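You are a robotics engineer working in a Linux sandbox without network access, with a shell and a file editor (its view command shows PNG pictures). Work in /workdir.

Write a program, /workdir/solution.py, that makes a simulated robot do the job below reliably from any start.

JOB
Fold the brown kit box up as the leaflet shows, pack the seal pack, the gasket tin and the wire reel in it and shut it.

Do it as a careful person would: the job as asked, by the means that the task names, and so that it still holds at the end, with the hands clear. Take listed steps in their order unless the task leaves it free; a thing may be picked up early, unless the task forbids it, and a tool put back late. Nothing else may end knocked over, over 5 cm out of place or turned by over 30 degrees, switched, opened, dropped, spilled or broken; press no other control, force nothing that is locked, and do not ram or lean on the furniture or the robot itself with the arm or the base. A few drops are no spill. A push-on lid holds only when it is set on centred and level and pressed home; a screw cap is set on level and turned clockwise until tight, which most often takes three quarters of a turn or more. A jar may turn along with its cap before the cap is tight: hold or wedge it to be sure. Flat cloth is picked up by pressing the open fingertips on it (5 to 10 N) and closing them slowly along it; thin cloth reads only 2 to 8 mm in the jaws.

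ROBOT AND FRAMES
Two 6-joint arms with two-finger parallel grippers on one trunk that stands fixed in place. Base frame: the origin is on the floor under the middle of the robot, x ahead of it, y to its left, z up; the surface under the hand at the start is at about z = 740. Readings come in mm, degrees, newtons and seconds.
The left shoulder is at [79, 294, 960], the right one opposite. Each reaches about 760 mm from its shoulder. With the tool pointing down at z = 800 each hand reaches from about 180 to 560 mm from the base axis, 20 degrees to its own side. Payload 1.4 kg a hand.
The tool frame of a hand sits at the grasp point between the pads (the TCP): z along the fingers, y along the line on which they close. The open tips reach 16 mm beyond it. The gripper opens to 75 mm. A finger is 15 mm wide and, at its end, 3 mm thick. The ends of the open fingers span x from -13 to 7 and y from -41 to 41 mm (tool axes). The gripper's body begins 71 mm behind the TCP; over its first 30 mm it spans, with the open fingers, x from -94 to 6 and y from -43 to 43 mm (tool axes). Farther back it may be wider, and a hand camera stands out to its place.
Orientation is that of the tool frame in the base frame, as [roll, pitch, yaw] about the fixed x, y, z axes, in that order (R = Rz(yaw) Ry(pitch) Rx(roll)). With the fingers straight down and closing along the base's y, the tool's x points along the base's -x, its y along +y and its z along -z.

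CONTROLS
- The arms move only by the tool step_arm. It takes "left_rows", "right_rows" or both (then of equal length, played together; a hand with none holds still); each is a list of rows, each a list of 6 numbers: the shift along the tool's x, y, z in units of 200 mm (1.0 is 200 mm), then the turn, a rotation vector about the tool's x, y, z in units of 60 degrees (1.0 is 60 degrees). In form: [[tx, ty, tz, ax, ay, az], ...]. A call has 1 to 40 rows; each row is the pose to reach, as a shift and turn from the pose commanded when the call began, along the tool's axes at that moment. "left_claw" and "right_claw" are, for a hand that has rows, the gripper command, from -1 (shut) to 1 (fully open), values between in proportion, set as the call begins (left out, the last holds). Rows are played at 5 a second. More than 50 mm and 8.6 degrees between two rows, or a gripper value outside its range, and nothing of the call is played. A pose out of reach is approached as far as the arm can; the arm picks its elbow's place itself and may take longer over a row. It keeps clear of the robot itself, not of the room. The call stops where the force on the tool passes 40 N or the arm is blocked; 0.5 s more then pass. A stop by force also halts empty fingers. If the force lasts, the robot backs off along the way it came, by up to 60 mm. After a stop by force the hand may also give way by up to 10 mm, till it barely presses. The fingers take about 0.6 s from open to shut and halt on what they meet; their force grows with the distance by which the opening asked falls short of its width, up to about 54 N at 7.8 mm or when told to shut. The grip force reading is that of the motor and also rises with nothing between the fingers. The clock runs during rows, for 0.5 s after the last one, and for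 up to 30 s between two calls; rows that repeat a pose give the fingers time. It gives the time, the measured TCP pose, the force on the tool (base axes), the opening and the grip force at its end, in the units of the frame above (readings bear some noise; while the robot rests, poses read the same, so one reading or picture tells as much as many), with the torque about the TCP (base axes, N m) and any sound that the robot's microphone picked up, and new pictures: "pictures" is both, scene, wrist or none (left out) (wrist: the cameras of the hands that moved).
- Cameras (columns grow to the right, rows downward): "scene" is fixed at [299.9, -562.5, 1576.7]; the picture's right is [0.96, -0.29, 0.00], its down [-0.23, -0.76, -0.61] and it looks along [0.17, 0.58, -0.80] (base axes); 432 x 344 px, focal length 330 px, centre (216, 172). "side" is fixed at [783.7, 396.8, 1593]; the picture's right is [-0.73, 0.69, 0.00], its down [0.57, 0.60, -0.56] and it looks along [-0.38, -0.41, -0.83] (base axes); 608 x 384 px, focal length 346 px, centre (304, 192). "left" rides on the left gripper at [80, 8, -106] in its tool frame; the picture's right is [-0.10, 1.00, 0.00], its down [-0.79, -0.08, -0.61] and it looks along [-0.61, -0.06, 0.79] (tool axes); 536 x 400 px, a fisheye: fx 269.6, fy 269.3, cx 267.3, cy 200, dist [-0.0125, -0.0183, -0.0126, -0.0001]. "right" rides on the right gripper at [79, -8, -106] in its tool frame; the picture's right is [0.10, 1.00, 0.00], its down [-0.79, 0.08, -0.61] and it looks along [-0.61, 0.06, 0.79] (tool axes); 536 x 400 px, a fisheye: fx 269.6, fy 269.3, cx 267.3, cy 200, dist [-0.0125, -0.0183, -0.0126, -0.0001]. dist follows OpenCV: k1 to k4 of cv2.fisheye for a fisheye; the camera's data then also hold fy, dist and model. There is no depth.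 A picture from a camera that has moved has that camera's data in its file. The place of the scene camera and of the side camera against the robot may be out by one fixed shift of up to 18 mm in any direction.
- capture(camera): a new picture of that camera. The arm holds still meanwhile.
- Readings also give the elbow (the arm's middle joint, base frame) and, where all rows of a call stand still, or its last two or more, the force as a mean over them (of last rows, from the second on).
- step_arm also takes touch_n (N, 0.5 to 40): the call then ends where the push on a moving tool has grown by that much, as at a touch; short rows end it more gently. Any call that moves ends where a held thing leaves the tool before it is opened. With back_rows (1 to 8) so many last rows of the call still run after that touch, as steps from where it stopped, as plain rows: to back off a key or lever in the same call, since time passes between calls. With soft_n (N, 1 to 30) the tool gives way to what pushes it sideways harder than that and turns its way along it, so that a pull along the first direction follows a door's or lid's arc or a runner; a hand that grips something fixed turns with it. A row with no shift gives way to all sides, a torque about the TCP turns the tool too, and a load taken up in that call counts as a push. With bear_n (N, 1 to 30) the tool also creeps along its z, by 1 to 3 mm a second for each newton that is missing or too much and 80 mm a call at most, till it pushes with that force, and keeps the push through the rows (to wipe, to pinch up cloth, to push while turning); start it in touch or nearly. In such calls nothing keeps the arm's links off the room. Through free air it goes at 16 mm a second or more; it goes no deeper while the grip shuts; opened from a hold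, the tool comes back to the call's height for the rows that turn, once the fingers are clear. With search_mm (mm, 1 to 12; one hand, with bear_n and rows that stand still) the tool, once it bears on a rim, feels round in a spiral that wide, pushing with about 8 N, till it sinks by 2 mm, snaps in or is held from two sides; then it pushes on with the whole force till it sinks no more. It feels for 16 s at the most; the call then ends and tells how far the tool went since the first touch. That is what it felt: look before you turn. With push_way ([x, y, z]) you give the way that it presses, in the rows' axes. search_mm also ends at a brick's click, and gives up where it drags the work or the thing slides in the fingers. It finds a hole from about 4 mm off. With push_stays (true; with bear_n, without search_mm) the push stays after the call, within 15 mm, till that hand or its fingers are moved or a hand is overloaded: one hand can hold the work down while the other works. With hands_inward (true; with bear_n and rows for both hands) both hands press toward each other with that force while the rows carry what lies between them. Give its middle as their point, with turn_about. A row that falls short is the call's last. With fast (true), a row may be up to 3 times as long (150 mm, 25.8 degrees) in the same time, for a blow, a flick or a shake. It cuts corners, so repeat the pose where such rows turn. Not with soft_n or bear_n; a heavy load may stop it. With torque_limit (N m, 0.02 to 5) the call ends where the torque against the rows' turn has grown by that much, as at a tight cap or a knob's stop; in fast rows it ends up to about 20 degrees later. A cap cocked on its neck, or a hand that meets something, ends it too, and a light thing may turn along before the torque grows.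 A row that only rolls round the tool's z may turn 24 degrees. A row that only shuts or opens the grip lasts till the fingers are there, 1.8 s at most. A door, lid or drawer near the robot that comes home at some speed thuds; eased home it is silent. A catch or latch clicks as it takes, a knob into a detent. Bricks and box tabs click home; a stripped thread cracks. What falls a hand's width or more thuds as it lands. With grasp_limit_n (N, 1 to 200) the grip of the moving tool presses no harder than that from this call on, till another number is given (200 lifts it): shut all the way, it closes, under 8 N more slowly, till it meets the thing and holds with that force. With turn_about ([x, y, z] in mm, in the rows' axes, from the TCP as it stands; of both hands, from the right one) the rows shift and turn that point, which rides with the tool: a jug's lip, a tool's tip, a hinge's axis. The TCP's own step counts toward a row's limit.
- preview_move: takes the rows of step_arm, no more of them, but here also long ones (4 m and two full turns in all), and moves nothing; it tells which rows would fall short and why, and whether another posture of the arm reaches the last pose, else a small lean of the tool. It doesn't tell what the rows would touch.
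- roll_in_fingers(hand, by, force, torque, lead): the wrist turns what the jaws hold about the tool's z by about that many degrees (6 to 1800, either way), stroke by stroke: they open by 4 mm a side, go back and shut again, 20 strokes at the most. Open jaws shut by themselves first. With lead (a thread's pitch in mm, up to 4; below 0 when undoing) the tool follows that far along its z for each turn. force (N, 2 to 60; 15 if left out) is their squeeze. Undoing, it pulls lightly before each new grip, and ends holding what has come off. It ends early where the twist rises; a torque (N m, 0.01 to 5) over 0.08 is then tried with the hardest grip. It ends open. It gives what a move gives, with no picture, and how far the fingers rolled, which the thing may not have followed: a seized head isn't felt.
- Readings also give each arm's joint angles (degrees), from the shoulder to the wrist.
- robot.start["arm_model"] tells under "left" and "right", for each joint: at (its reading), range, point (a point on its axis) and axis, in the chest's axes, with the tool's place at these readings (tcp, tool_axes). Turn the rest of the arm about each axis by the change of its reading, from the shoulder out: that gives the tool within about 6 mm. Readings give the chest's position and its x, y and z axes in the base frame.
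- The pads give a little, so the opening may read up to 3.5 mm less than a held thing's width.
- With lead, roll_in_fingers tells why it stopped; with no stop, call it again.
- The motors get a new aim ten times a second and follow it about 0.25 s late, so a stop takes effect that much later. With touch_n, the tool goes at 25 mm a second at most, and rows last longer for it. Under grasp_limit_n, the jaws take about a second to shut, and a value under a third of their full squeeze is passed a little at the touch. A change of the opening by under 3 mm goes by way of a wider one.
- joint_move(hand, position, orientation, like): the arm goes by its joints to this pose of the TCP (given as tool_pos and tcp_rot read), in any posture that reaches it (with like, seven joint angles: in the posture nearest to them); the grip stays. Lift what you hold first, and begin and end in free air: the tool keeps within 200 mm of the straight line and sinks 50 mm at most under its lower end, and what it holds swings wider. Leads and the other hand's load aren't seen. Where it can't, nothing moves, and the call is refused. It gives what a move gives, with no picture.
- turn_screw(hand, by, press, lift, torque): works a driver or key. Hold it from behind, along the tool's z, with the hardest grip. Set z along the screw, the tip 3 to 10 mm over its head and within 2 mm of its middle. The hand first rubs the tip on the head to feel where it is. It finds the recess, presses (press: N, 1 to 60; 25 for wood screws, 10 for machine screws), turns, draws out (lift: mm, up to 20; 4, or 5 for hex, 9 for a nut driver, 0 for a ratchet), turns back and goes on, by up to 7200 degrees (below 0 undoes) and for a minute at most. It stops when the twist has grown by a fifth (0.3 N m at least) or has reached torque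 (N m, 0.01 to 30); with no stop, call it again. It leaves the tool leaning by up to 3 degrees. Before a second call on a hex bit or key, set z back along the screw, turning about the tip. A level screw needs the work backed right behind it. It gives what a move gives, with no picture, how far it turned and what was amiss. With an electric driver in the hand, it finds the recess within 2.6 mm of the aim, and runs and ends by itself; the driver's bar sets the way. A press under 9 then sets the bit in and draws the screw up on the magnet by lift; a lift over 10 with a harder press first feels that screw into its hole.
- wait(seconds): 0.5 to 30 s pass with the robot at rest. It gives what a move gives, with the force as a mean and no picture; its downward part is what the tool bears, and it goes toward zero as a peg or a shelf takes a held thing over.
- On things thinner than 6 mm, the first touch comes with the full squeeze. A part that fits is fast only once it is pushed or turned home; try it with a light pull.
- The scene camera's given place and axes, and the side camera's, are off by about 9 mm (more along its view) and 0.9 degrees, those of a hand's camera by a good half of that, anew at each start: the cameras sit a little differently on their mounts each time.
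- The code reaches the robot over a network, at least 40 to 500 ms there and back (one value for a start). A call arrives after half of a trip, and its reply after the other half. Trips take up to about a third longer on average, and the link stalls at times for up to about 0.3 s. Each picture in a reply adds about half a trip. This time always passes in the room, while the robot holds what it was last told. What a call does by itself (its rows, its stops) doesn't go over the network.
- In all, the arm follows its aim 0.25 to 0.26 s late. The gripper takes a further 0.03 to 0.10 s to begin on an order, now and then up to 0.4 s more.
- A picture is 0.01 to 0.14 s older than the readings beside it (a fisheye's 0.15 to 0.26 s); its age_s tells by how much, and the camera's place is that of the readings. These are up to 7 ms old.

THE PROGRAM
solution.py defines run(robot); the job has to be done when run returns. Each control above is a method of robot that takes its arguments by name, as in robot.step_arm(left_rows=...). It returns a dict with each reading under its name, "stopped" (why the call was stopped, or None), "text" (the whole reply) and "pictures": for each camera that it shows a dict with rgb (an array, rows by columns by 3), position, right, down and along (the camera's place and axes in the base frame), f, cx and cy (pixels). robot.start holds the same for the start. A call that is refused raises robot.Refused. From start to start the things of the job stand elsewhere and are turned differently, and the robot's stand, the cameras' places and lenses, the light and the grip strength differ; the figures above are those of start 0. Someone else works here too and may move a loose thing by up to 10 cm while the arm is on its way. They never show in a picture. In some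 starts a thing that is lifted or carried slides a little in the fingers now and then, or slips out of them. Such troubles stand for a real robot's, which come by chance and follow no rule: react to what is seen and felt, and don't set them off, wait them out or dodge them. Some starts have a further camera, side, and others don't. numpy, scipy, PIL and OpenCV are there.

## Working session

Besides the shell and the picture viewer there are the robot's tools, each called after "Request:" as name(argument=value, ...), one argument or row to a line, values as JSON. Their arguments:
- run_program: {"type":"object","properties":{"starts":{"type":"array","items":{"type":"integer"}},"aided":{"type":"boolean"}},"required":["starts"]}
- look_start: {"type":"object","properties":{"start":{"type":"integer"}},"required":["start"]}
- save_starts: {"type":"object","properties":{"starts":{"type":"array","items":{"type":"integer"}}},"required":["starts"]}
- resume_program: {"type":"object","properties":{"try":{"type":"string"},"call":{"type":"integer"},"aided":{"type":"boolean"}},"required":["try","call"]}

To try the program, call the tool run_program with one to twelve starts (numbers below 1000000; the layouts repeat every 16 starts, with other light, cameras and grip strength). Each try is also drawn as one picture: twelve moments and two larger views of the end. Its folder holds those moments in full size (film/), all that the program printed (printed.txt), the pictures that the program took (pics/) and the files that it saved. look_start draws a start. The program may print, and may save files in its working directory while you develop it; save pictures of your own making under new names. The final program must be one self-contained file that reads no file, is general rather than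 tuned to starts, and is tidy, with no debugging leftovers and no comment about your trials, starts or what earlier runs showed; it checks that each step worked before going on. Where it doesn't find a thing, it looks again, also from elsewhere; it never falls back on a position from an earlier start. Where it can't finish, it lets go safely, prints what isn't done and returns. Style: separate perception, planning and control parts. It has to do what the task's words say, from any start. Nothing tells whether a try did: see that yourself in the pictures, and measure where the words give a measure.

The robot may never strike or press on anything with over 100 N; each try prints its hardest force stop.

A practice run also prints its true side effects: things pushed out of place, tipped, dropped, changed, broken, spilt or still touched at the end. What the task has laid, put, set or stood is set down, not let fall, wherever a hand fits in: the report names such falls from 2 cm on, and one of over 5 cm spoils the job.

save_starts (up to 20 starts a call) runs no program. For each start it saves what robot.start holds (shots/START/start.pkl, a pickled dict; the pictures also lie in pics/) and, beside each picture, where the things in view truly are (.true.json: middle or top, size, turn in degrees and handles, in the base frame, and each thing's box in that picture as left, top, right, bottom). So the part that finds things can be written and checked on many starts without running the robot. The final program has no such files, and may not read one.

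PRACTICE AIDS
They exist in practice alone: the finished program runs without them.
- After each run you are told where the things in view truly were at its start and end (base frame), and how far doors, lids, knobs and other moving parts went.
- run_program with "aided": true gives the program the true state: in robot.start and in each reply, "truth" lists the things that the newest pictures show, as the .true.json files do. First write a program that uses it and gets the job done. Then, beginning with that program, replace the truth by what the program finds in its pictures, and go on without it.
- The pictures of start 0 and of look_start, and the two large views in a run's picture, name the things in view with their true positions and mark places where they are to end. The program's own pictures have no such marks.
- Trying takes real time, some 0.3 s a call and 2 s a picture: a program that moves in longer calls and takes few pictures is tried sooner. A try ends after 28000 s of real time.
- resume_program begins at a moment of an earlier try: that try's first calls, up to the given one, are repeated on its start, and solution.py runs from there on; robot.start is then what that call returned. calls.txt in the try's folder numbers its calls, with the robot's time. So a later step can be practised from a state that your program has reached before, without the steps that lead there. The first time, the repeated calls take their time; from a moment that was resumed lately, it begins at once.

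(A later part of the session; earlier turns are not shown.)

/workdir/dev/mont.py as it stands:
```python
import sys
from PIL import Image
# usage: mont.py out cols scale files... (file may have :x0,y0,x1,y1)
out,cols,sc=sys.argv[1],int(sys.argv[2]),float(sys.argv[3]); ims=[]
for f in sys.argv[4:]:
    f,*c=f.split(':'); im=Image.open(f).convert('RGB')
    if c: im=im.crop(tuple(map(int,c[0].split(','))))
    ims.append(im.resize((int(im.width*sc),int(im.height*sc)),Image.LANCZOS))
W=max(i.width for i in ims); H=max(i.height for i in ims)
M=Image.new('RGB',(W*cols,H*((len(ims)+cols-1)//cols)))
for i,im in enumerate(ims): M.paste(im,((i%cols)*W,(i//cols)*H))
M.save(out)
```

View /workdir/v/a.png

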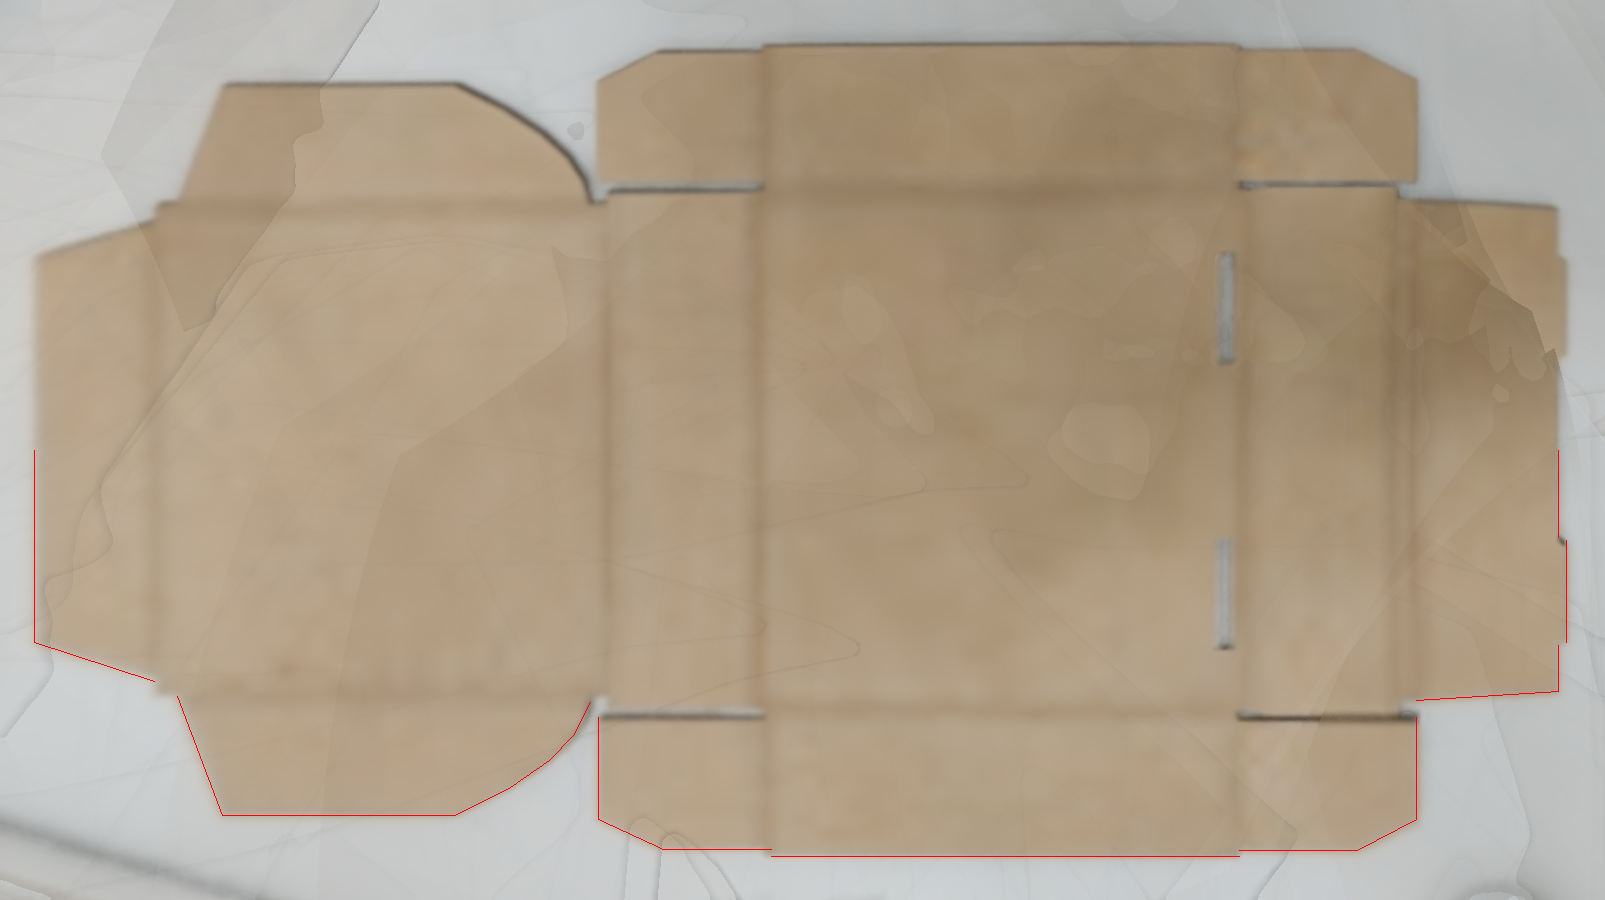

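```bash
cd /workdir
mkdir -p old && mv dev/a?.py dev/e?.py old/ && cp dev/base.py dev/kin.py dev/cam.py dev/flat.py old/ && rm dev/base.py dev/kin.py dev/cam.py dev/flat.py && mkdir -p src && cat > src/10_geometry.py <<'EOF'
import math

import cv2
import numpy as np
from scipy.ndimage import gaussian_filter1d
from scipy.optimize import least_squares
from scipy.spatial.transform import Rotation

HANDS = ("left", "right")
TABLE_Z = 740.0
X, Y, Z = np.eye(3)


# ---------------------------------------------------------------- geometry

def vec(*values):
    return np.array(values, float)


def unit(v):
    v = np.asarray(v, float)
    return v / np.linalg.norm(v)


def sin(degrees):
    return math.sin(math.radians(degrees))


def cos(degrees):
    return math.cos(math.radians(degrees))


def turn(axis, degrees):
    """Rotation matrix about a unit axis."""
    x, y, z = axis
    k = np.array([[0, -z, y], [z, 0, -x], [-y, x, 0]])
    return np.eye(3) + sin(degrees) * k + (1 - cos(degrees)) * (k @ k)


def from_rotvec(degrees):
    angle = math.sqrt(degrees[0] ** 2 + degrees[1] ** 2 + degrees[2] ** 2)
    return turn(np.asarray(degrees) / angle, angle) if angle > 1e-9 else np.eye(3)


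def to_rotvec(matrix):
    return Rotation.from_matrix(matrix).as_rotvec(degrees=True)


class Pose:
    """A rigid placement: position p (mm) and axes R."""

    def __init__(self, p=(0, 0, 0), R=None):
        self.p = np.array(p, float)
        self.R = np.eye(3) if R is None else R

    def __matmul__(self, other):
        return Pose(self.p + self.R @ other.p, self.R @ other.R)

    def __call__(self, points):
        return np.asarray(points, float) @ self.R.T + self.p

    def inverse(self):
        return Pose(-self.R.T @ self.p, self.R.T)

    def shifted(self, shift):
        return Pose(self.p + shift, self.R)

    def towards(self, other, share):
        return Pose(self.p + (other.p - self.p) * share,
                    self.R @ from_rotvec(to_rotvec(self.R.T @ other.R) * share))

    def gap(self, other):
        """Distance (mm) and angle (degrees) to another pose."""
        return np.linalg.norm(other.p - self.p), np.linalg.norm(to_rotvec(self.R.T @ other.R))


def small_pose(six):
    return Pose(six[:3], from_rotvec(six[3:6]))


def table_pose(x, y, yaw):
    return Pose((x, y, TABLE_Z), turn(Z, yaw))


def tool_axes(along, camera_side):
    """Tool axes with the fingers along one direction and the camera towards another."""
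    z = unit(along)
    x = unit(np.asarray(camera_side, float) - z * np.dot(camera_side, z))
    return np.column_stack([x, np.cross(z, x), z])


class Kinematics:
    """One arm as its motors see it, and a calibrated map to where the tool truly is."""

    # prior spread of: joint zeros, sag per N m, foot of the arm, camera mount
    SPREAD = np.array([2.5] * 6 + [0.05, 0.08, 0.08, 0.6, 0.6, 0.2] + [6] * 3 + [0.6] * 3 + [5] * 3 + [0.5] * 3)

    def __init__(self, start, hand):
        model = start["arm_model"][hand]
        used = [i for i, axis in enumerate(model["axis"]) if np.linalg.norm(axis) > 0.5]
        chest = Pose(start["chest position"], np.array(start["chest axes"]).T)
        self.used = used
        self.home = np.array(model["at"])[used]
        self.limits = np.array(model["range"])[used]
        self.points = chest(np.array(model["point"])[used])
        self.axes = [unit(chest.R @ model["axis"][i]) for i in used]
        axes = Rotation.from_matrix(chest.R @ np.array(model["tool_axes"]).T).as_matrix()
        self.tool = Pose(chest(model["tcp"]), axes)
        self.errors = np.zeros(len(self.SPREAD))
        self.mount = Pose()
        self.tool_in_camera = Pose()

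    def chain(self, joints):
        """Tool pose, and a point and the direction of each joint's axis."""
        R, t, points, axes = np.eye(3), np.zeros(3), [], []
        for point, axis, angle in zip(self.points, self.axes, joints - self.home):
            p, a = R @ point + t, R @ axis
            step = turn(a, angle)
            R, t = step @ R, step @ (t - p) + p
            points.append(p)
            axes.append(a)
        return Pose(t, R) @ self.tool, np.array(points), np.array(axes)

    def solve(self, pose, joints=None):
        """Joint angles for a pose, and by how much (mm) they miss it."""
        joints = np.array(self.home if joints is None else joints, float)
        for _ in range(30):
            tool, points, axes = self.chain(joints)
            miss = np.r_[pose.p - tool.p, 3.5 * to_rotvec(pose.R @ tool.R.T)]
            if np.linalg.norm(miss) < 0.05:
                break
            jacobian = np.vstack([np.cross(axes, tool.p - points).T, 200 * axes.T])
            step = np.degrees(np.linalg.solve(jacobian.T @ jacobian + 30 * np.eye(6), jacobian.T @ miss))
            step *= min(1, 25 / (np.abs(step).max() + 1e-9))
            joints = np.clip(joints + step, *self.limits.T)
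        return joints, np.linalg.norm(miss)

    def posture(self, pose, joints=None):
        """Joint angles of a read pose, with the rough gravity torque on each joint."""
        joints, _ = self.solve(pose, joints)
        tool, points, axes = self.chain(joints)
        masses = [(tool((-44, 0, -110)), 10, 6), (points[3], 12, 3), (points[2], 16, 2)]
        torques = np.zeros(6)
        for centre, weight, carried_by in masses:
            moments = np.cross(centre - points[:carried_by], -weight * Z)
            torques[:carried_by] += (moments * axes[:carried_by]).sum(1) / 1000
        return joints, torques

    def camera_pose(self, posture, errors=None):
        errors = self.errors if errors is None else errors
        joints, torques = posture
        tool = self.chain(joints + errors[:6] + errors[6:12] * torques)[0]
        centre = Pose((400, 0, 800))
        foot = centre @ small_pose(errors[12:18]) @ centre.inverse()
        return foot @ tool @ Pose(errors[18:21]) @ self.mount @ Pose(R=from_rotvec(errors[21:24]))

    def true_pose(self, read, joints=None):
        return self.camera_pose(self.posture(read, joints)) @ self.tool_in_camera

    def read_pose(self, true, joints=None):
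        """What the motors read when the tool truly has this pose, and the joint angles there."""
        read = true
        for _ in range(3):
            posture = self.posture(read, joints)
            joints = posture[0]
            read = read @ (self.camera_pose(posture) @ self.tool_in_camera).inverse() @ true
        return read, joints

EOF
cat > src/30_camera.py <<'EOF'

# ---------------------------------------------------------------- perception

class Camera:
    """A picture with its lens and its place."""

    def __init__(self, picture, pose=None):
        self.rgb = picture["rgb"].astype(np.float32)
        axes = np.column_stack([picture["right"], picture["down"], picture["along"]])
        self.pose = pose or Pose(picture["position"], Rotation.from_matrix(axes).as_matrix())
        self.focal = vec(picture["f"], picture.get("fy", picture["f"]))
        self.centre = vec(picture["cx"], picture["cy"])
        self.fisheye = picture["dist"] if picture.get("model") == "fisheye" else None

    def _stretch(self, angle):
        k, a2 = self.fisheye, angle * angle
        return 1 + a2 * (k[0] + a2 * (k[1] + a2 * (k[2] + a2 * k[3])))

    def project(self, points, pose=None):
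        pose = pose or self.pose
        local = (points - pose.p) @ pose.R
        if self.fisheye is None:
            return local[..., :2] / np.maximum(local[..., 2:], 1e-3) * self.focal + self.centre
        radius = np.hypot(local[..., 0], local[..., 1]) + 1e-9
        angle = np.minimum(np.arctan2(radius, local[..., 2]), 1.35)
        return local[..., :2] * (angle * self._stretch(angle) / radius)[..., None] * self.focal + self.centre

    def local_rays(self, pixels):
        m = (np.asarray(pixels, float) - self.centre) / self.focal
        radius = np.linalg.norm(m, axis=-1) + 1e-9
        angle = np.arctan(radius)
        if self.fisheye is not None:
            for _ in range(12):
                angle = np.minimum(radius / self._stretch(angle), 1.4)
        return np.concatenate([m * (np.sin(angle) / radius)[..., None], np.cos(angle)[..., None]], -1)

    def on_level(self, pixels, z):
        rays = self.local_rays(pixels) @ self.pose.R.T
        return self.pose.p + rays * ((z - self.pose.p[2]) / rays[..., 2])[..., None]

    def sees(self, pixels, margin=6):
        rows, columns = self.rgb.shape[:2]
        inside = ((pixels > margin) & (pixels < (columns - margin, rows - margin))).all(-1)
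        if self.fisheye is not None:
            inside &= np.linalg.norm(pixels - self.centre, axis=-1) < 260 - margin
        return inside


def sample(image, pixels):
    """Interpolated values of an image at an array of pixel positions."""
    flat = pixels.reshape(-1, 2).astype(np.float32)
    grid = np.vstack([flat, np.zeros((-len(flat) % 1024, 2), np.float32)]).reshape(-1, 1024, 2)
    values = cv2.remap(image, grid[..., 0], grid[..., 1], cv2.INTER_LINEAR)
    return values.reshape((-1,) + image.shape[2:])[:len(flat)].reshape(pixels.shape[:-1] + image.shape[2:])


FINGERTIPS = np.array([[5.5, -39, 16], [5.5, 39, 16]])


def find_fingertip(brightness, near):
    """Pixel of the point of a dark finger that reaches up the picture, or None."""
    x0, y0 = int(near[0]) - 32, int(near[1]) - 30
    window = cv2.resize(brightness[y0:y0 + 72, x0:x0 + 64], None, fx=4, fy=4, interpolation=cv2.INTER_CUBIC)
    dark = np.percentile(window[-40:], 10)
    labels = cv2.connectedComponents((window < dark + 35).astype(np.uint8))[1]
    if not labels[-1].any():
        return None
    ys, xs = np.nonzero(labels == np.bincount(labels[-1][labels[-1] > 0]).argmax())
    top = ys.min()
    column = xs[ys == top][0]
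    if top < 12 or top > 240 or column < 10:
        return None
    behind = np.median(window[max(0, top - 24):top - 6, column - 10:column + 10])
    labels = cv2.connectedComponents((window[top - 10:top + 30] < (dark + behind) / 2).astype(np.uint8))[1]
    label = labels[-1, int(xs[ys == top + 29].mean())]
    ys, xs = np.nonzero(labels == label)
    if label == 0 or behind < dark + 50 or np.ptp(xs) > 70:
        return None
    return vec(x0 + (xs[ys < ys.min() + 8].mean() + 0.5) / 4 - 0.5, y0 + (top - 10 + ys.min()) / 4 - 0.5)


def locate_tool(cameras, mount):
    """The tool's pose in the frame of its camera, from the open fingertips in its pictures."""
    camera, tips = cameras[0], []
    for near in camera.project(FINGERTIPS, mount):
        found = [find_fingertip(c.rgb.max(-1), near) for c in cameras]
        found = [pixel for pixel in found if pixel is not None]
        if not found:
            return None
        tips.append(np.median(found, 0))

    def misfit(d):
        return np.r_[(camera.project(FINGERTIPS, mount @ small_pose(d)) - tips).ravel() / 0.3, d[:3] / 6, d[3:] / 0.5]

    return (mount @ small_pose(least_squares(misfit, np.zeros(6)).x)).inverse()

EOF
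cat > src/35_flat.py <<'EOF'

HALF=[(0,-323.5),(64,-323.5),(77,-283.5),None,(82,-275.8),(121.7,-260.7),(121.7,-183.5),(112.5,-164.7),(103.5,-151.9),(94.7,-143.6),(84,-138.2),
      None,(89,-135.5),(123,-135.5),(133.3,-114),(133.3,-78),None,(135.5,-78),(135.5,78),None,(133.5,78),(133.5,117.5),(123,137.3),(89,137.3),None,(83.5,137),(80.5,184.5),(65,184.5),None,(64,187.3),(30,187.3),None,(29,184.5),(0,184.5)]
def outline(step=6):
    P=[];N=[]
    for a,b in zip(HALF[:-1],HALF[1:]):
        if a is None or b is None: continue
        a=np.array(a,float); b=np.array(b,float); L=np.linalg.norm(b-a)
        d=(b-a)/L; n=np.array([d[1],-d[0]])
        for t in np.linspace(3,L-3,max(2,int(L/step))):
            for m in (1,-1): P.append((a+d*t)*[m,1]); N.append(n*[m,1])
    return np.c_[np.array(P),np.full(len(P),3.)],np.c_[np.array(N),np.zeros(len(P))]
def flat_edges(cam,pose,reach):
    P,N=outline()
    im=cam.rgb; ch=im[...,0]-im[...,2]; lum=im.mean(-1)
    uv=cam.project(P,pose); T=np.cross(N,Z); t=cam.project(P+T,pose)-uv; t/=np.linalg.norm(t,axis=1)[:,None]+1e-9
    n=np.c_[t[:,1],-t[:,0]]; n*=np.sign(((cam.project(P+N,pose)-uv)*n).sum(1))[:,None]
    s=np.arange(-reach-4,reach+4.01,.5); pts=uv[:,None]+s[None,:,None]*n[:,None]
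    prof=sum(sample(ch,pts+k*t[:,None]) for k in (-1.5,0,1.5))/3; L=sample(lum,pts)
    g=-gaussian_filter1d(prof,2,axis=1,order=1); g[:,:8]=0; g[:,-9:]=0
    i=g.argmax(1).clip(8,len(s)-10); r=np.arange(len(P)); a,b,c=g[r,i-1],g[r,i],g[r,i+1]
    off=s[i]+.5*np.clip(.5*(a-c)/(a-2*b+c-1e-6),-1,1)
    ok=(b>3)&(L[r,i+8]>.7*L[r,i-8])&(prof[r,i-8]-prof[r,i+8]>20)&cam.sees(uv)
    return P[ok],(uv+off[:,None]*n)[ok],n[ok]
def fit_flat(cam,pose):
    for reach in (30,20,12,8,4,3,3):
        P,e,n=flat_edges(cam,pose,reach)
        if len(P)<30: return None
        f=lambda d: np.r_[((cam.project(P,pose@small_pose(d))-e)*n).sum(1),d[:3]/10,d[3:]/3]
        r=least_squares(f,np.zeros(6),loss='cauchy',f_scale=reach/4); pose=pose@small_pose(r.x)
    good=np.abs(r.fun[:-6])<1.2
    if good.sum()<50 or good.mean()<.75: return None
    return pose,P[good],e[good],n[good]
def calibrate(kins,views,blank):
    """views: (hand, posture, cam). blank: x,y,yaw"""
    data=[]
    for h,post,cam in views:
        f=fit_flat(cam,table_pose(*blank).inverse()@kins[h].camera_pose(post))
        if f is None: print('bad view',h); continue
        pose,P,e,n=f
        g=lambda d: ((cam.project(P,pose@small_pose(d))-e)*n).sum(1)
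        J=np.array([(g(d*.01)-g(d*0))/.01 for d in np.eye(6)]).T
        cov=np.linalg.inv(J.T@J/1.2**2+np.eye(6)*1e-3)
        A=np.zeros((6,6)); A[:3,:3]=np.eye(3)*.4; A[3:,3:]=np.eye(3)*.08
        data.append((h,post,pose,np.linalg.cholesky(np.linalg.inv(cov+A@A)).T))
    n=len(Kinematics.SPREAD)
    def f(y):
        B=table_pose(*(blank+y[-3:]*[20,20,5])).inverse(); E={h:y[i*n:i*n+n]*Kinematics.SPREAD for i,h in enumerate(HANDS)}; out=[y]
        for h,post,pose,W in data:
            d=pose.inverse()@B@kins[h].camera_pose(post,E[h]); out.append(W@np.r_[d.p,to_rotvec(d.R)])
        return np.concatenate(out)
    r=least_squares(f,np.zeros(2*n+3),loss='soft_l1',f_scale=2,max_nfev=15)
    for i,h in enumerate(HANDS): kins[h].errors=r.x[i*n:i*n+n]*Kinematics.SPREAD
    print('calib',len(data),'rms',np.sqrt(np.mean(r.fun[2*n+3:]**2)).round(2))
    return blank+r.x[-3:]*[20,20,5]

EOF
cat > dev/rig.py <<'EOF'

import pickle, time, base64
np.set_printoptions(precision=1, suppress=True, linewidth=170)
class Rig:
    def __init__(s,robot):
        s.robot=robot; s.truth={}; s.calls=0; s.note(robot.start)
        s.kin={h:Kinematics(robot.start,h) for h in HANDS}
        s.cmd={h:s.read(h) for h in HANDS}
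        for h in HANDS:
            s.kin[h].mount=s.read(h).inverse()@Camera(robot.start['pictures'][h]).pose; s.kin[h].tool_in_camera=s.kin[h].mount.inverse()
        s.log=[]
    def save(s,name):
        d={k:v for k,v in s.__dict__.items() if k not in('robot','log','kin','cmd','last')}
        enc=lambda v: ('POSE',v.p,v.R) if isinstance(v,Pose) else v
        d={k:enc(v) for k,v in d.items()}
        d['kin']={h:{k:enc(v) for k,v in s.kin[h].__dict__.items()} for h in HANDS}; d['cmd']={h:enc(s.cmd[h]) for h in HANDS}
        d['last']={k:v for k,v in s.last.items() if k!='pictures'}
        pickle.dump(d,open(f'state_{name}.pkl','wb')); print('saved',name,'at call',s.calls)
    @classmethod
    def load(c,robot,blob):
        s=c.__new__(c); d=pickle.loads(base64.b64decode(blob)); dec=lambda v: Pose(v[1],v[2]) if isinstance(v,tuple) and len(v)==3 and isinstance(v[0],str) and v[0]=='POSE' else v
        s.__dict__={k:dec(v) for k,v in d.items()}; s.robot=robot; s.log=[]
        s.cmd={h:dec(v) for h,v in d['cmd'].items()}; s.kin={}
        for h in HANDS: k=Kinematics.__new__(Kinematics); k.__dict__={a:dec(b) for a,b in d['kin'][h].items()}; s.kin[h]=k
        return s
    def note(s,rep):
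        if 'clock' in rep and 'left_tool_pos' in rep: s.last=rep
        for t in rep.get('truth') or []: s.truth[t['name']]=dict(t,call=s.calls)
        return rep
    def read(s,h): return Pose(s.last[h+'_tool_pos'],Rotation.from_euler('xyz',s.last[h+'_tcp_rot'],degrees=True).as_matrix())
    def joints(s,h): return np.array(s.last[h+'_joint angles'])[s.kin[h].used]
    def true(s,h): return s.kin[h].true_pose(s.read(h),s.joints(h))
    def go(s,paths,claws={},speed=40,spin=8,hold=0,**kw):
        paths={h:(p if isinstance(p,list) else [p]) for h,p in paths.items()}
        n=max(len(p) for p in paths.values()); way={}
        for h,p in paths.items():
            q=s.joints(h); way[h]=[s.cmd[h]]
            for T in p+[p[-1]]*(n-len(p)):
                if T is None: way[h].append(way[h][-1]); continue
                r,q=s.kin[h].read_pose(T,q); way[h].append(r)
        rows={h:[] for h in paths}
        for i in range(n):
            k=max(1,*[math.ceil(max(np.array(way[h][i].gap(way[h][i+1]))/[speed,spin])) for h in paths])
            for h in paths: rows[h]+=[way[h][i].towards(way[h][i+1],j/k) for j in range(1,k+1)]
        for h in paths: rows[h]+=[rows[h][-1]]*hold
        N=len(rows[h])
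        for a in range(0,N,40):
            args={}
            for h in paths:
                inv=s.cmd[h].inverse()
                args[h+'_rows']=[[*map(float,(inv@T).p/200),*map(float,to_rotvec((inv@T).R)/60)] for T in rows[h][a:a+40]]
                if h in claws: args[h+'_claw']=claws[h]/37.5-1
            s.calls+=1; rep=s.note(s.robot.step_arm(**args,**kw)); bad=False
            for h in paths: s.cmd[h]=rows[h][a:a+40][-1]
            extra=[l for l in rep['text'].split('\n') if not l.startswith(('left_','right_','chest','clock','left joints','right joints'))]
            if extra: print('  #',s.calls,extra)
            for h in paths:
                if rep['stopped'] or any(k.startswith(h+' hand out of reach') for k in rep): s.cmd[h]=s.read(h); bad=True
            if bad: break
        return rep
    def cap(s,c):
        s.calls+=1; pic=s.note(s.robot.capture(camera=c))['pictures'][c]
        if c not in HANDS: s.log.append((s.calls,c,pic,None,None,dict(s.truth))); return Camera(pic)
        T=s.kin[c].camera_pose(s.kin[c].posture(s.read(c),s.joints(c)))
        s.log.append((s.calls,c,pic,(T.p,T.R),{h:(s.true(h).p,s.true(h).R,s.last[h+'_gripper_width']) for h in HANDS},dict(s.truth)))
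        return Camera(pic,T)
    def dump(s): pickle.dump(s.log,open('log.pkl','wb'))
    def st(s,h,pt=(0,0,16)):
        T=s.box.inverse()@s.true(h); r=s.read(h)
        return f"{h[0]} tip{T(pt)} lag{s.box.R.T@(r.p-s.cmd[h].p)} F{s.box.R.T@np.array(s.last[h+'_contact_force'])} w{s.last[h+'_gripper_width']}"
    def angles(s):
        ab={'right side':'nS','left side':'fS','right front ear':'nFE','left front ear':'fFE','right back ear':'nBE','left back ear':'fBE','front wall':'FW','wall top':'WT','inner wall':'IW','back wall':'BW','lid':'LID','lid flap':'FL','right lid wing':'nW','left lid wing':'fW'}
        b=s.truth['brown kit box']
        return ' '.join(f"{v}={s.truth['brown kit box '+k]['now']:.0f}"+('' if s.truth['brown kit box '+k]['call']>=s.calls-2 else '?') for k,v in ab.items() if abs(s.truth.get('brown kit box '+k,{'now':0})['now'])>.9)+f" box{b['centre']} {b['yaw']} t{b['tilt']}"
    def peek(s,label='',cams=('side','scene')):
        for c in cams: s.cap(c)
        print(f'[{s.calls}]',label,s.angles())
def calibration(g):
    b=g.truth['brown kit box']; blank=vec(b['centre'][0],b['centre'][1],(b['yaw'])%360-180); B=table_pose(*blank); views=[]
    for k,(u,v,z,lu,lv,yaw) in enumerate([(-60,130,200,.2,.1,0),(-40,90,130,.1,.6,-50),(20,90,110,.4,.5,-10),(-90,90,110,.1,.2,30),(-80,70,90,-.1,.9,-70),(-50,110,160,.1,.1,-70)]):
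        tg={}
        for h,sg in (('left',1),('right',-1)):
            tg[h]=Pose(B((u,sg*v-(0 if sg>0 else 60),z)),tool_axes(B.R@vec(lu,-sg*lv,-1),B.R@turn(Z,sg*yaw)@-X))
        g.go(tg,hold=2,speed=48,spin=8.5)
        for h in HANDS: views.append((h,g.kin[h].posture(g.read(h),g.joints(h)),g.cap(h)))
    blank=calibrate(g.kin,views,blank); g.box=table_pose(*blank); print(blank)
    for h in HANDS:
        k=g.kin[h]; k.tool_in_camera=locate_tool([v[2] for v in views if v[0]==h],k.mount); print(h,k.tool_in_camera.inverse().p-k.mount.p,k.errors[18:21],k.errors[:6],k.errors[12:18])
def at(g,tip,along,side,pt=(0,0,16)):
    R=tool_axes(along,side); return g.box@Pose(np.array(tip,float)-R@np.array(pt,float),R)
EOF
cat > dev/mk.py <<'EOF'
import sys,glob,base64
# mk.py exp.py [state.pkl]
s=''.join(open(f).read() for f in sorted(glob.glob('/workdir/src/*.py')))+open('/workdir/dev/rig.py').read()
if len(sys.argv)>2: s+='\nSTATE=%r\n'%base64.b64encode(open(sys.argv[2],'rb').read())
open('/workdir/solution.py','w').write(s+open(sys.argv[1]).read())
EOF
cat > dev/e.py <<'EOF'
def run(robot):
    g=Rig(robot); calibration(g)
    g.go({'left':at(g,(0,60,80),(0,-.5,-1),(0,1,0)),'right':at(g,(-150,-30,80),(0,.4,-1),(0,-1,0))},claws={'left':0,'right':0})
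    g.save('cal')
    for z in (12,6,3,0,-3,-8):
        g.go({'left':at(g,(0,60,z+3),(0,-.5,-1),(0,1,0),(5.5,0,16)),'right':at(g,(-150,-30,z),(0,.4,-1),(0,-1,0),(5.5,0,16))},hold=3,speed=20)
        print(z,g.st('left',(5.5,0,16)),g.st('right',(5.5,0,16)))
    g.cap('left'); g.cap('right'); g.save('down')
    for th in (0,8,20,45,70,90):
        p=vec(-86.5-(49+3-8)*cos(th),-30,(49)*sin(th)-2*(th==0))
        g.go({'right':at(g,p,(0,.4,-1),(0,-1,0),(5.5,0,16))},speed=4,hold=1)
        print(th,g.st('right',(5.5,0,16))); g.cap('right'); g.peek()
    g.dump()
EOF
python3 dev/mk.py dev/e.py
```

```text
(no output)
```

Request:
run_program(
  starts=[12],
  aided=true,
)

```text
start 12: the program ran to its end; ended at 57 s after 51 calls; force stops 0; side effects: kit box is still touched; picture: runs/004_start12/film.png
truly, at the start (base frame, mm): brown kit box middle [424.0, 27.0, 741.0], turned -175.0 degrees; seal pack middle [353.0, 302.0, 750.0], turned 137.0 degrees; brown kit box inside top [425.0, 25.0, 743.0], turned -175.0 degrees; gasket tin middle [560.0, 323.0, 749.0], turned 17.0 degrees; wire reel middle [328.0, -395.0, 749.0], turned -145.0 degrees; brown kit box right back ear middle [322.0, -88.0, 741.0], turned to 0.0 degrees (shut 90.0, open 0.0); brown kit box right side middle [314.0, 18.0, 741.0], turned to 0.0 degrees (shut 90.0, open 0.0); diaphragm middle [370.0, 575.0, 751.0], turned -90.0 degrees; brown kit box right lid wing middle [341.0, -191.0, 741.0], turned to 0.0 degrees (shut 90.0, open 0.0); scrap tray middle [430.0, 435.0, 752.0], turned -90.0 degrees; brown kit box back wall middle [433.0, -79.0, 741.0], turned to -0.0 degrees (shut 90.0, open 0.0); ring nut middle [325.0, 670.0, 748.0], turned -90.0 degrees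; brown kit box right front ear middle [305.0, 125.0, 741.0], turned to -0.0 degrees (shut 90.0, open 0.0); brown kit box lid middle [441.0, -180.0, 741.0], turned to 0.0 degrees (shut 90.0, open 0.0); brown kit box front wall middle [416.0, 133.0, 741.0], turned to -0.0 degrees (shut 90.0, open 0.0); torn diaphragm middle [500.0, 575.0, 751.0], turned -90.0 degrees
truly, at the end (base frame, mm): brown kit box middle [425.0, 27.0, 741.0], turned -175.0 degrees; seal pack middle [353.0, 302.0, 750.0], turned 137.0 degrees; brown kit box inside top [425.0, 25.0, 743.0], turned -175.0 degrees; gasket tin middle [560.0, 323.0, 749.0], turned 17.0 degrees; wire reel middle [328.0, -395.0, 749.0], turned -145.0 degrees; brown kit box front wall middle [416.0, 133.0, 741.0], turned to 0.0 degrees (shut 90.0, open 0.0); brown kit box wall top middle [414.0, 160.0, 741.0], turned to -0.0 degrees (shut 90.0, open 0.0); brown kit box right side middle [314.0, 18.0, 741.0], turned to 0.0 degrees (shut 90.0, open 0.0); brown kit box inner wall middle [411.0, 188.0, 741.0], turned to -0.0 degrees (shut 90.0, open 0.0); brown kit box right back ear middle [323.0, -88.0, 742.0], turned to 0.0 degrees (shut 90.0, open 0.0); brown kit box left front ear middle [526.0, 143.0, 741.0], turned to 0.0 degrees (shut 90.0, open 0.0); brown kit box right front ear middle [305.0, 125.0, 742.0], turned to 0.0 degrees (shut 90.0, open 0.0); brown kit box left side middle [535.0, 36.0, 741.0], turned to 0.0 degrees (shut 90.0, open 0.0); brown kit box back wall middle [433.0, -79.0, 741.0], turned to 0.0 degrees (shut 90.0, open 0.0); brown kit box right lid wing middle [341.0, -191.0, 741.0], turned to 0.0 degrees (shut 90.0, open 0.0); brown kit box left back ear middle [544.0, -70.0, 742.0],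 turned to 0.0 degrees (shut 90.0, open 0.0)
truly, parts that move: brown kit box right back ear turns from 90 (shut) to 0 (open) degrees: 0 at the start, 0 to 0 on the way, 0 at the end; brown kit box right side turns from 90 (shut) to 0 (open) degrees: 0 at the start, 0 to 0 on the way, 0 at the end; brown kit box right lid wing turns from 90 (shut) to 0 (open) degrees: 0 at the start, 0 to 0 on the way, 0 at the end; brown kit box back wall turns from 90 (shut) to 0 (open) degrees: -0 at the start, -0 to -0 on the way, 0 at the end; brown kit box right front ear turns from 90 (shut) to 0 (open) degrees: -0 at the start, -0 to -0 on the way, 0 at the end; brown kit box lid turns from 90 (shut) to 0 (open) degrees: 0 at the start, 0 to 0 on the way, 0 at the end; brown kit box front wall turns from 90 (shut) to 0 (open) degrees: -0 at the start, -0 to -0 on the way, 0 at the end; brown kit box wall top turns from 90 (shut) to 0 (open) degrees: -0 at the start, -0 to -0 on the way, -0 at the end
calib 12 rms 0.74
[417.8  31.2   4.8]
left [-5.8  3.6  9.1] [-5.5  2.5  7.1] [ 0.8 -1.   0.3  1.3  2.6 -0. ] [ 0.4  1.5 -1.   0.3 -0.4 -0.2]
right [ 6.3 -2.  -8.6] [ 5.9 -2.4 -8.1] [ 0.6 -1.2  0.5  0.3  0.1 -1. ] [ 0.2 -1.9 -1.8 -0.2 -0.3  0.2]
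saved cal at call 19
12 l tip[ 2.5 59.5 18.6] lag[ 2.5 -0.4  3.6] F[-0.1  0.1 -0.6] w0.1 r tip[-148.8  -30.6   14.6] lag[ 1.1 -0.6  2.7] F[ 0.6 -0.2  0.5] w0.0
6 l tip[ 1.4 59.9 10.7] lag[ 1.3 -0.   1.7] F[ 0.5 -0.1  0.2] w0.1 r tip[-149.4  -30.7    7.9] lag[ 0.5 -0.7  1.9] F[0.  0.1 0.2] w0.0
3 l tip[ 1.9 59.7  9. ] lag[ 1.8 -0.2  3. ] F[-0.3 -1.2  0.3] w0.1 r tip[-148.7  -30.1    5.5] lag[ 1.2 -0.2  2.5] F[0.1 0.2 0.2] w0.0
0 l tip[ 1.9 59.7  5.5] lag[ 1.9 -0.2  2.5] F[-0.5 -0.3  0.8] w0.1 r tip[-149.1  -29.8    1.9] lag[0.9 0.2 1.9] F[ 0.5  0.1 -0.6] w0.0
-3 l tip[ 1.8 59.7  5.1] lag[ 1.8 -0.2  5.1] F[0.2 0.6 1.6] w0.1 r tip[-148.6  -29.8    0.4] lag[1.3 0.2 3.4] F[-0.  -1.5  3.3] w0.0
-8 l tip[ 1.5 59.7  4.9] lag[ 1.5 -0.2  9.9] F[-0.7  0.7  4.2] w0.1 r tip[-149.   -29.5    0.1] lag[1.  0.5 8.2] F[-0.4 -1.6  5.9] w0.0
saved down at call 27
0 r tip[-138.1  -30.1    1.7] lag[-7.3  0.   3.7] F[-1.  -0.2  1.8] w0.0
[31]   box[424.0, 27.0, 741.0] -175.0 t0
8 r tip[-138.   -30.1    3.2] lag[-7.6  0.1 -3.7] F[-1.   0.2 -0.4] w0.0
[35]   box[425.0, 27.0, 741.0] -175.0 t0
20 r tip[-131.4  -30.    14. ] lag[-3.3 -0.  -2.8] F[-0.2 -0.1 -1.2] w0.0
[39]   box[425.0, 27.0, 741.0] -175.0 t0
45 r tip[-121.   -30.    31.3] lag[-3.3  0.1 -3.4] F[-1.2  0.3 -1. ] w0.0
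[43]   box[425.0, 27.0, 741.0] -175.0 t0
70 r tip[-102.8  -29.1   46.4] lag[-1.3  0.9  0.4] F[-0.1 -1.7 -0.2] w0.0
[47]   box[425.0, 27.0, 741.0] -175.0 t0
90 r tip[-86.7 -30.9  50.1] lag[-0.3 -0.8  1.1] F[-0.8 -1.3  0.6] w0.0
[51]   box[425.0, 27.0, 741.0] -175.0 t0
```

```bash
cd /workdir && cat > dev/e.py <<'EOF'
def run(robot):
    g=Rig.load(robot,STATE); C=(5.5,0,16)
    g.go({'left':at(g,(0,60,-18),(0,-.5,-1),(0,1,0),C)},hold=2); print(g.st('left',C))
    R=lambda p: at(g,p,(0,.4,-1),(0,-1,0),C)
    g.go({'right':R((-110,-30,-3))},speed=6,hold=2); print(g.st('right',C))
    for z in (3,8,14):
        g.go({'right':R((-110,-30,z))},speed=2,hold=1); print(g.st('right',C)); g.peek('A',['side'])
    g.go({'right':[R((-140,-30,20)),R((-160,-30,40))]},speed=10); g.peek('A off',['side'])
    for tilt in (40,60):
        al=vec(sin(tilt),.25,-cos(tilt)); Rr=tool_axes(al,(0,-1,0)); sg=-np.sign(Rr[2,1]); pt=(5.5,sg*39,16)
        R=lambda p: at(g,p,al,(0,-1,0),pt)
        g.go({'right':R((-160,-30,30))},claws={'right':75},hold=2); print(g.st('right',pt),g.joints('right'))
        g.go({'right':R((-150,-30,-7))},speed=10,hold=2); print(g.st('right',pt))
        for u,z in ((-130,-7),(-115,-7),(-115,0),(-115,6),(-115,12)):
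            g.go({'right':R((u,-30,z))},speed=4,hold=1); print(g.st('right',pt)); g.cap('right'); g.peek(f'B{tilt}',['side'])
        g.go({'right':[R((-140,-30,20)),R((-160,-30,40))]},speed=10); g.peek('B off',['side'])
    g.dump()
EOF
python3 dev/mk.py dev/e.py runs/004_start12/state_down.pkl
```

```text
(no output)
```

Request:
resume_program(
  try="004_start12",
  call=27,
  aided=true,
)

```text
start 12: the program ran to its end; ended at 83 s after 48 calls; force stops 2, the hardest at 40 N; side effects: kit box is still touched; picture: runs/005_start12/film.png
truly, at the start (base frame, mm): brown kit box middle [424.0, 27.0, 741.0], turned -175.0 degrees; seal pack middle [353.0, 302.0, 750.0], turned 137.0 degrees; brown kit box inside top [425.0, 25.0, 743.0], turned -175.0 degrees; gasket tin middle [560.0, 323.0, 749.0], turned 17.0 degrees; wire reel middle [328.0, -395.0, 749.0], turned -145.0 degrees; brown kit box right back ear middle [322.0, -88.0, 741.0], turned to 0.0 degrees (shut 90.0, open 0.0); brown kit box right side middle [314.0, 18.0, 741.0], turned to 0.0 degrees (shut 90.0, open 0.0); diaphragm middle [370.0, 575.0, 751.0], turned -90.0 degrees; brown kit box right lid wing middle [341.0, -191.0, 741.0], turned to 0.0 degrees (shut 90.0, open 0.0); scrap tray middle [430.0, 435.0, 752.0], turned -90.0 degrees; brown kit box back wall middle [433.0, -79.0, 741.0], turned to -0.0 degrees (shut 90.0, open 0.0); ring nut middle [325.0, 670.0, 748.0], turned -90.0 degrees; brown kit box right front ear middle [305.0, 125.0, 741.0], turned to -0.0 degrees (shut 90.0, open 0.0); brown kit box lid middle [441.0, -180.0, 741.0], turned to 0.0 degrees (shut 90.0, open 0.0); brown kit box front wall middle [416.0, 133.0, 741.0], turned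 to -0.0 degrees (shut 90.0, open 0.0); torn diaphragm middle [500.0, 575.0, 751.0], turned -90.0 degrees
truly, at the end (base frame, mm): brown kit box middle [447.0, 23.0, 741.0], turned -174.0 degrees; seal pack middle [353.0, 302.0, 750.0], turned 137.0 degrees; brown kit box inside top [447.0, 22.0, 743.0], turned -174.0 degrees; gasket tin middle [560.0, 323.0, 749.0], turned 17.0 degrees; wire reel middle [328.0, -395.0, 749.0], turned -145.0 degrees; brown kit box front wall middle [436.0, 129.0, 742.0], turned to 0.0 degrees (shut 90.0, open 0.0); brown kit box wall top middle [433.0, 157.0, 742.0], turned to -0.0 degrees (shut 90.0, open 0.0); brown kit box right side middle [336.0, 12.0, 742.0], turned to 1.0 degrees (shut 90.0, open 0.0); brown kit box inner wall middle [431.0, 184.0, 742.0], turned to -0.0 degrees (shut 90.0, open 0.0); brown kit box right front ear middle [325.0, 119.0, 742.0], turned to 0.0 degrees (shut 90.0, open 0.0); brown kit box right back ear middle [347.0, -93.0, 742.0], turned to 0.0 degrees (shut 90.0, open 0.0); brown kit box left front ear middle [546.0, 141.0, 742.0], turned to 0.0 degrees (shut 90.0, open 0.0); brown kit box left side middle [557.0, 35.0, 742.0], turned to 0.0 degrees (shut 90.0, open 0.0); brown kit box back wall middle [457.0, -82.0, 741.0], turned to -0.0 degrees (shut 90.0, open 0.0); brown kit box left back ear middle [568.0, -71.0, 742.0], turned to 0.0 degrees (shut 90.0, open 0.0); brown kit box right lid wing middle [367.0, -196.0, 742.0], turned to 0.0 degrees (shut 90.0, open 0.0)
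truly, parts that move: brown kit box right back ear turns from 90 (shut) to 0 (open) degrees: 0 at the start, 0 to 0 on the way, 0 at the end; brown kit box right side turns from 90 (shut) to 0 (open) degrees: 0 at the start, 0 to 1.3 on the way, 1 at the end; brown kit box right lid wing turns from 90 (shut) to 0 (open) degrees: 0 at the start, 0 to 0 on the way, 0 at the end; brown kit box back wall turns from 90 (shut) to 0 (open) degrees: -0 at the start, -0 to -0 on the way, -0 at the end; brown kit box right front ear turns from 90 (shut) to 0 (open) degrees: -0 at the start, -0 to -0 on the way, 0 at the end; brown kit box lid turns from 90 (shut) to 0 (open) degrees: 0 at the start, 0 to 0 on the way, 0 at the end; brown kit box front wall turns from 90 (shut) to 0 (open) degrees: -0 at the start, -0 to -0 on the way, 0 at the end; brown kit box wall top turns from 90 (shut) to 0 (open) degrees: -0 at the start, -0 to -0 on the way, -0 at the end
 -0.7 -0.4] w74.9
[54] B40 nS=1 box[447.0, 23.0, 742.0] -174.0 t0
  # 55 ['stops so far: 2, the hardest at 40 N']
[56] B off nS=1 box[447.0, 23.0, 742.0] -174.0 t0
  # 57 ["right hand out of reach, approached as far as the arm can: row 3 (row 3: the arm would meet the robot's body; short by 7.0 mm and 9.0 degrees)", 'stops so far: 2, the hardest at 40 N']
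r tip[-159.2  -30.6   33.3] lag[0. 0. 0.] F[ 0.4 -0.4 -0.5] w74.9 [ 73.7  23.8 140.8 -24.3 128.3 -40. ]
  # 58 ["right hand out of reach, approached as far as the arm can: row 1 (row 1: the arm would meet the robot's body; short by 5.0 mm and 1.0 degrees)", 'stops so far: 2, the hardest at 40 N']
r tip[-157.9  -31.5   27.9] lag[0. 0. 0.] F[0.2 0.6 0.3] w74.9
  # 59 ["right hand out of reach, approached as far as the arm can: row 2 (row 2: the arm would meet the robot's body; short by 4.0 mm and 1.0 degrees)", 'stops so far: 2, the hardest at 40 N']
r tip[-155.6  -30.5   25.5] lag[0. 0. 0.] F[-0.2  0.6  0.9] w74.9
[61] B60 nS=1 box[447.0, 23.0, 741.0] -174.0 t0
  # 62 ["right hand out of reach, approached as far as the arm can: row 1 (row 1: the arm would meet the robot's body; short by 4.0 mm and 1.0 degrees)", 'stops so far: 2, the hardest at 40 N']
r tip[-155.1  -30.7   25.4] lag[0. 0. 0.] F[-0.1  0.5  1. ] w74.9
[64] B60 nS=1 box[447.0, 23.0, 741.0] -174.0 t0
  # 65 ["right hand out of reach, approached as far as the arm can: row 1 (row 1: the arm would meet the robot's body; short by 4.0 mm and 1.0 degrees)", 'stops so far: 2, the hardest at 40 N']
r tip[-155.1  -30.7   25.4] lag[0. 0. 0.] F[ 0.6 -0.3  0.6] w74.9
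[67] B60 nS=1 box[447.0, 23.0, 741.0] -174.0 t0
  # 68 ["right hand out of reach, approached as far as the arm can: row 1 (row 1: the arm would meet the robot's body; short by 4.0 mm and 1.0 degrees)", 'stops so far: 2, the hardest at 40 N']
r tip[-155.1  -30.8   25.3] lag[0. 0. 0.] F[-0.3  0.2  0.1] w74.9
[70] B60 nS=1 box[447.0, 23.0, 741.0] -174.0 t0
  # 71 ["right hand out of reach, approached as far as the arm can: row 1 (row 1: the arm would meet the robot's body; short by 4.0 mm and 1.0 degrees)", 'stops so far: 2, the hardest at 40 N']
r tip[-155.1  -30.8   25.3] lag[0. 0. 0.] F[0.  0.3 0.5] w74.9
[73] B60 nS=1 box[447.0, 23.0, 741.0] -174.0 t0
  # 74 ["right hand out of reach, approached as far as the arm can: row 1 (row 1: the arm would meet the robot's body; short by 5.0 mm and 3.0 degrees)", 'stops so far: 2, the hardest at 40 N']
[75] B off nS=1 box[447.0, 23.0, 741.0] -174.0 t0
```

```bash
cd /workdir; head -24 runs/005_start12/printed.txt | cut -c1-200; python3 dev/mont.py v/a.png 3 1.0 runs/005_start12/film/0[3-8]*.png
```

```text
l tip[ 1.2 59.4  3.8] lag[ 1.4 -0.5 21.8] F[-2.1  3.  11.2] w0.0
r tip[-139.3  -31.4    0.2] lag[-27.7  -1.    3.1] F[-4.2 -0.8  4.1] w0.3
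r tip[-132.8  -34.4    0.5] lag[-21.6  -3.9  -2.6] F[-3.1 -0.4  0.9] w0.3
[31] A  box[429.0, 25.0, 741.0] -175.0 t0
r tip[-129.2  -36.6    1.1] lag[-18.3  -6.   -7.1] F[-1.1 -0.5 -0.9] w0.3
[33] A  box[433.0, 24.0, 741.0] -174.0 t0
r tip[-122.4  -34.1    5.6] lag[-12.   -3.6  -8.5] F[-0.8 -0.3 -0.1] w0.3
[35] A nS=1 box[434.0, 23.0, 741.0] -174.0 t0
[37] A off nS=1 box[434.0, 23.0, 741.0] -174.0 t0
r tip[-159.4  -29.4   32.1] lag[0.8 0.4 2.1] F[-0.6  1.  -0.6] w74.9 [ 68.3  21.1 135.5 -11.3 116.8 -38. ]
r tip[-150.6  -28.8    0. ] lag[-0.8  1.3  7.3] F[-5.  -1.1  7.2] w74.8
  # 40 ['stops so far: 1, the hardest at 40 N', 'stopped in row 7 (right hand): the force on the tool passed its limit at 40 N (the readings are from after the stop); the commanded pose is now the mea
r tip[-144.7  -25.3    1.1] lag[0. 0. 0.] F[-1.4  1.   1.8] w74.9
[42] B40 nS=1 box[434.0, 23.0, 741.0] -174.0 t0
  # 43 ['stops so far: 2, the hardest at 40 N', 'stopped in row 9 (right hand): the force on the tool passed its limit at 40 N (the readings are from after the stop); the commanded pose is now the mea
r tip[-130.   -22.1    1.2] lag[0. 0. 0.] F[-0.6 -0.7  0.7] w74.8
[45] B40 nS=1 box[434.0, 23.0, 741.0] -174.0 t0
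  # 46 ['stops so far: 2, the hardest at 40 N']
r tip[-115.5  -29.8    0.8] lag[-0.5  0.2  0.9] F[-0.4 -1.   1.2] w74.9
[48] B40 nS=1 box[447.0, 23.0, 742.0] -174.0 t0
  # 49 ['stops so far: 2, the hardest at 40 N']
r tip[-117.   -32.     1.5] lag[-1.9 -1.6 -4.7] F[-0.2 -0.6 -0.2] w74.9
[51] B40 nS=1 box[447.0, 23.0, 742.0] -174.0 t0
  # 52 ['stops so far: 2, the hardest at 40 N']
```

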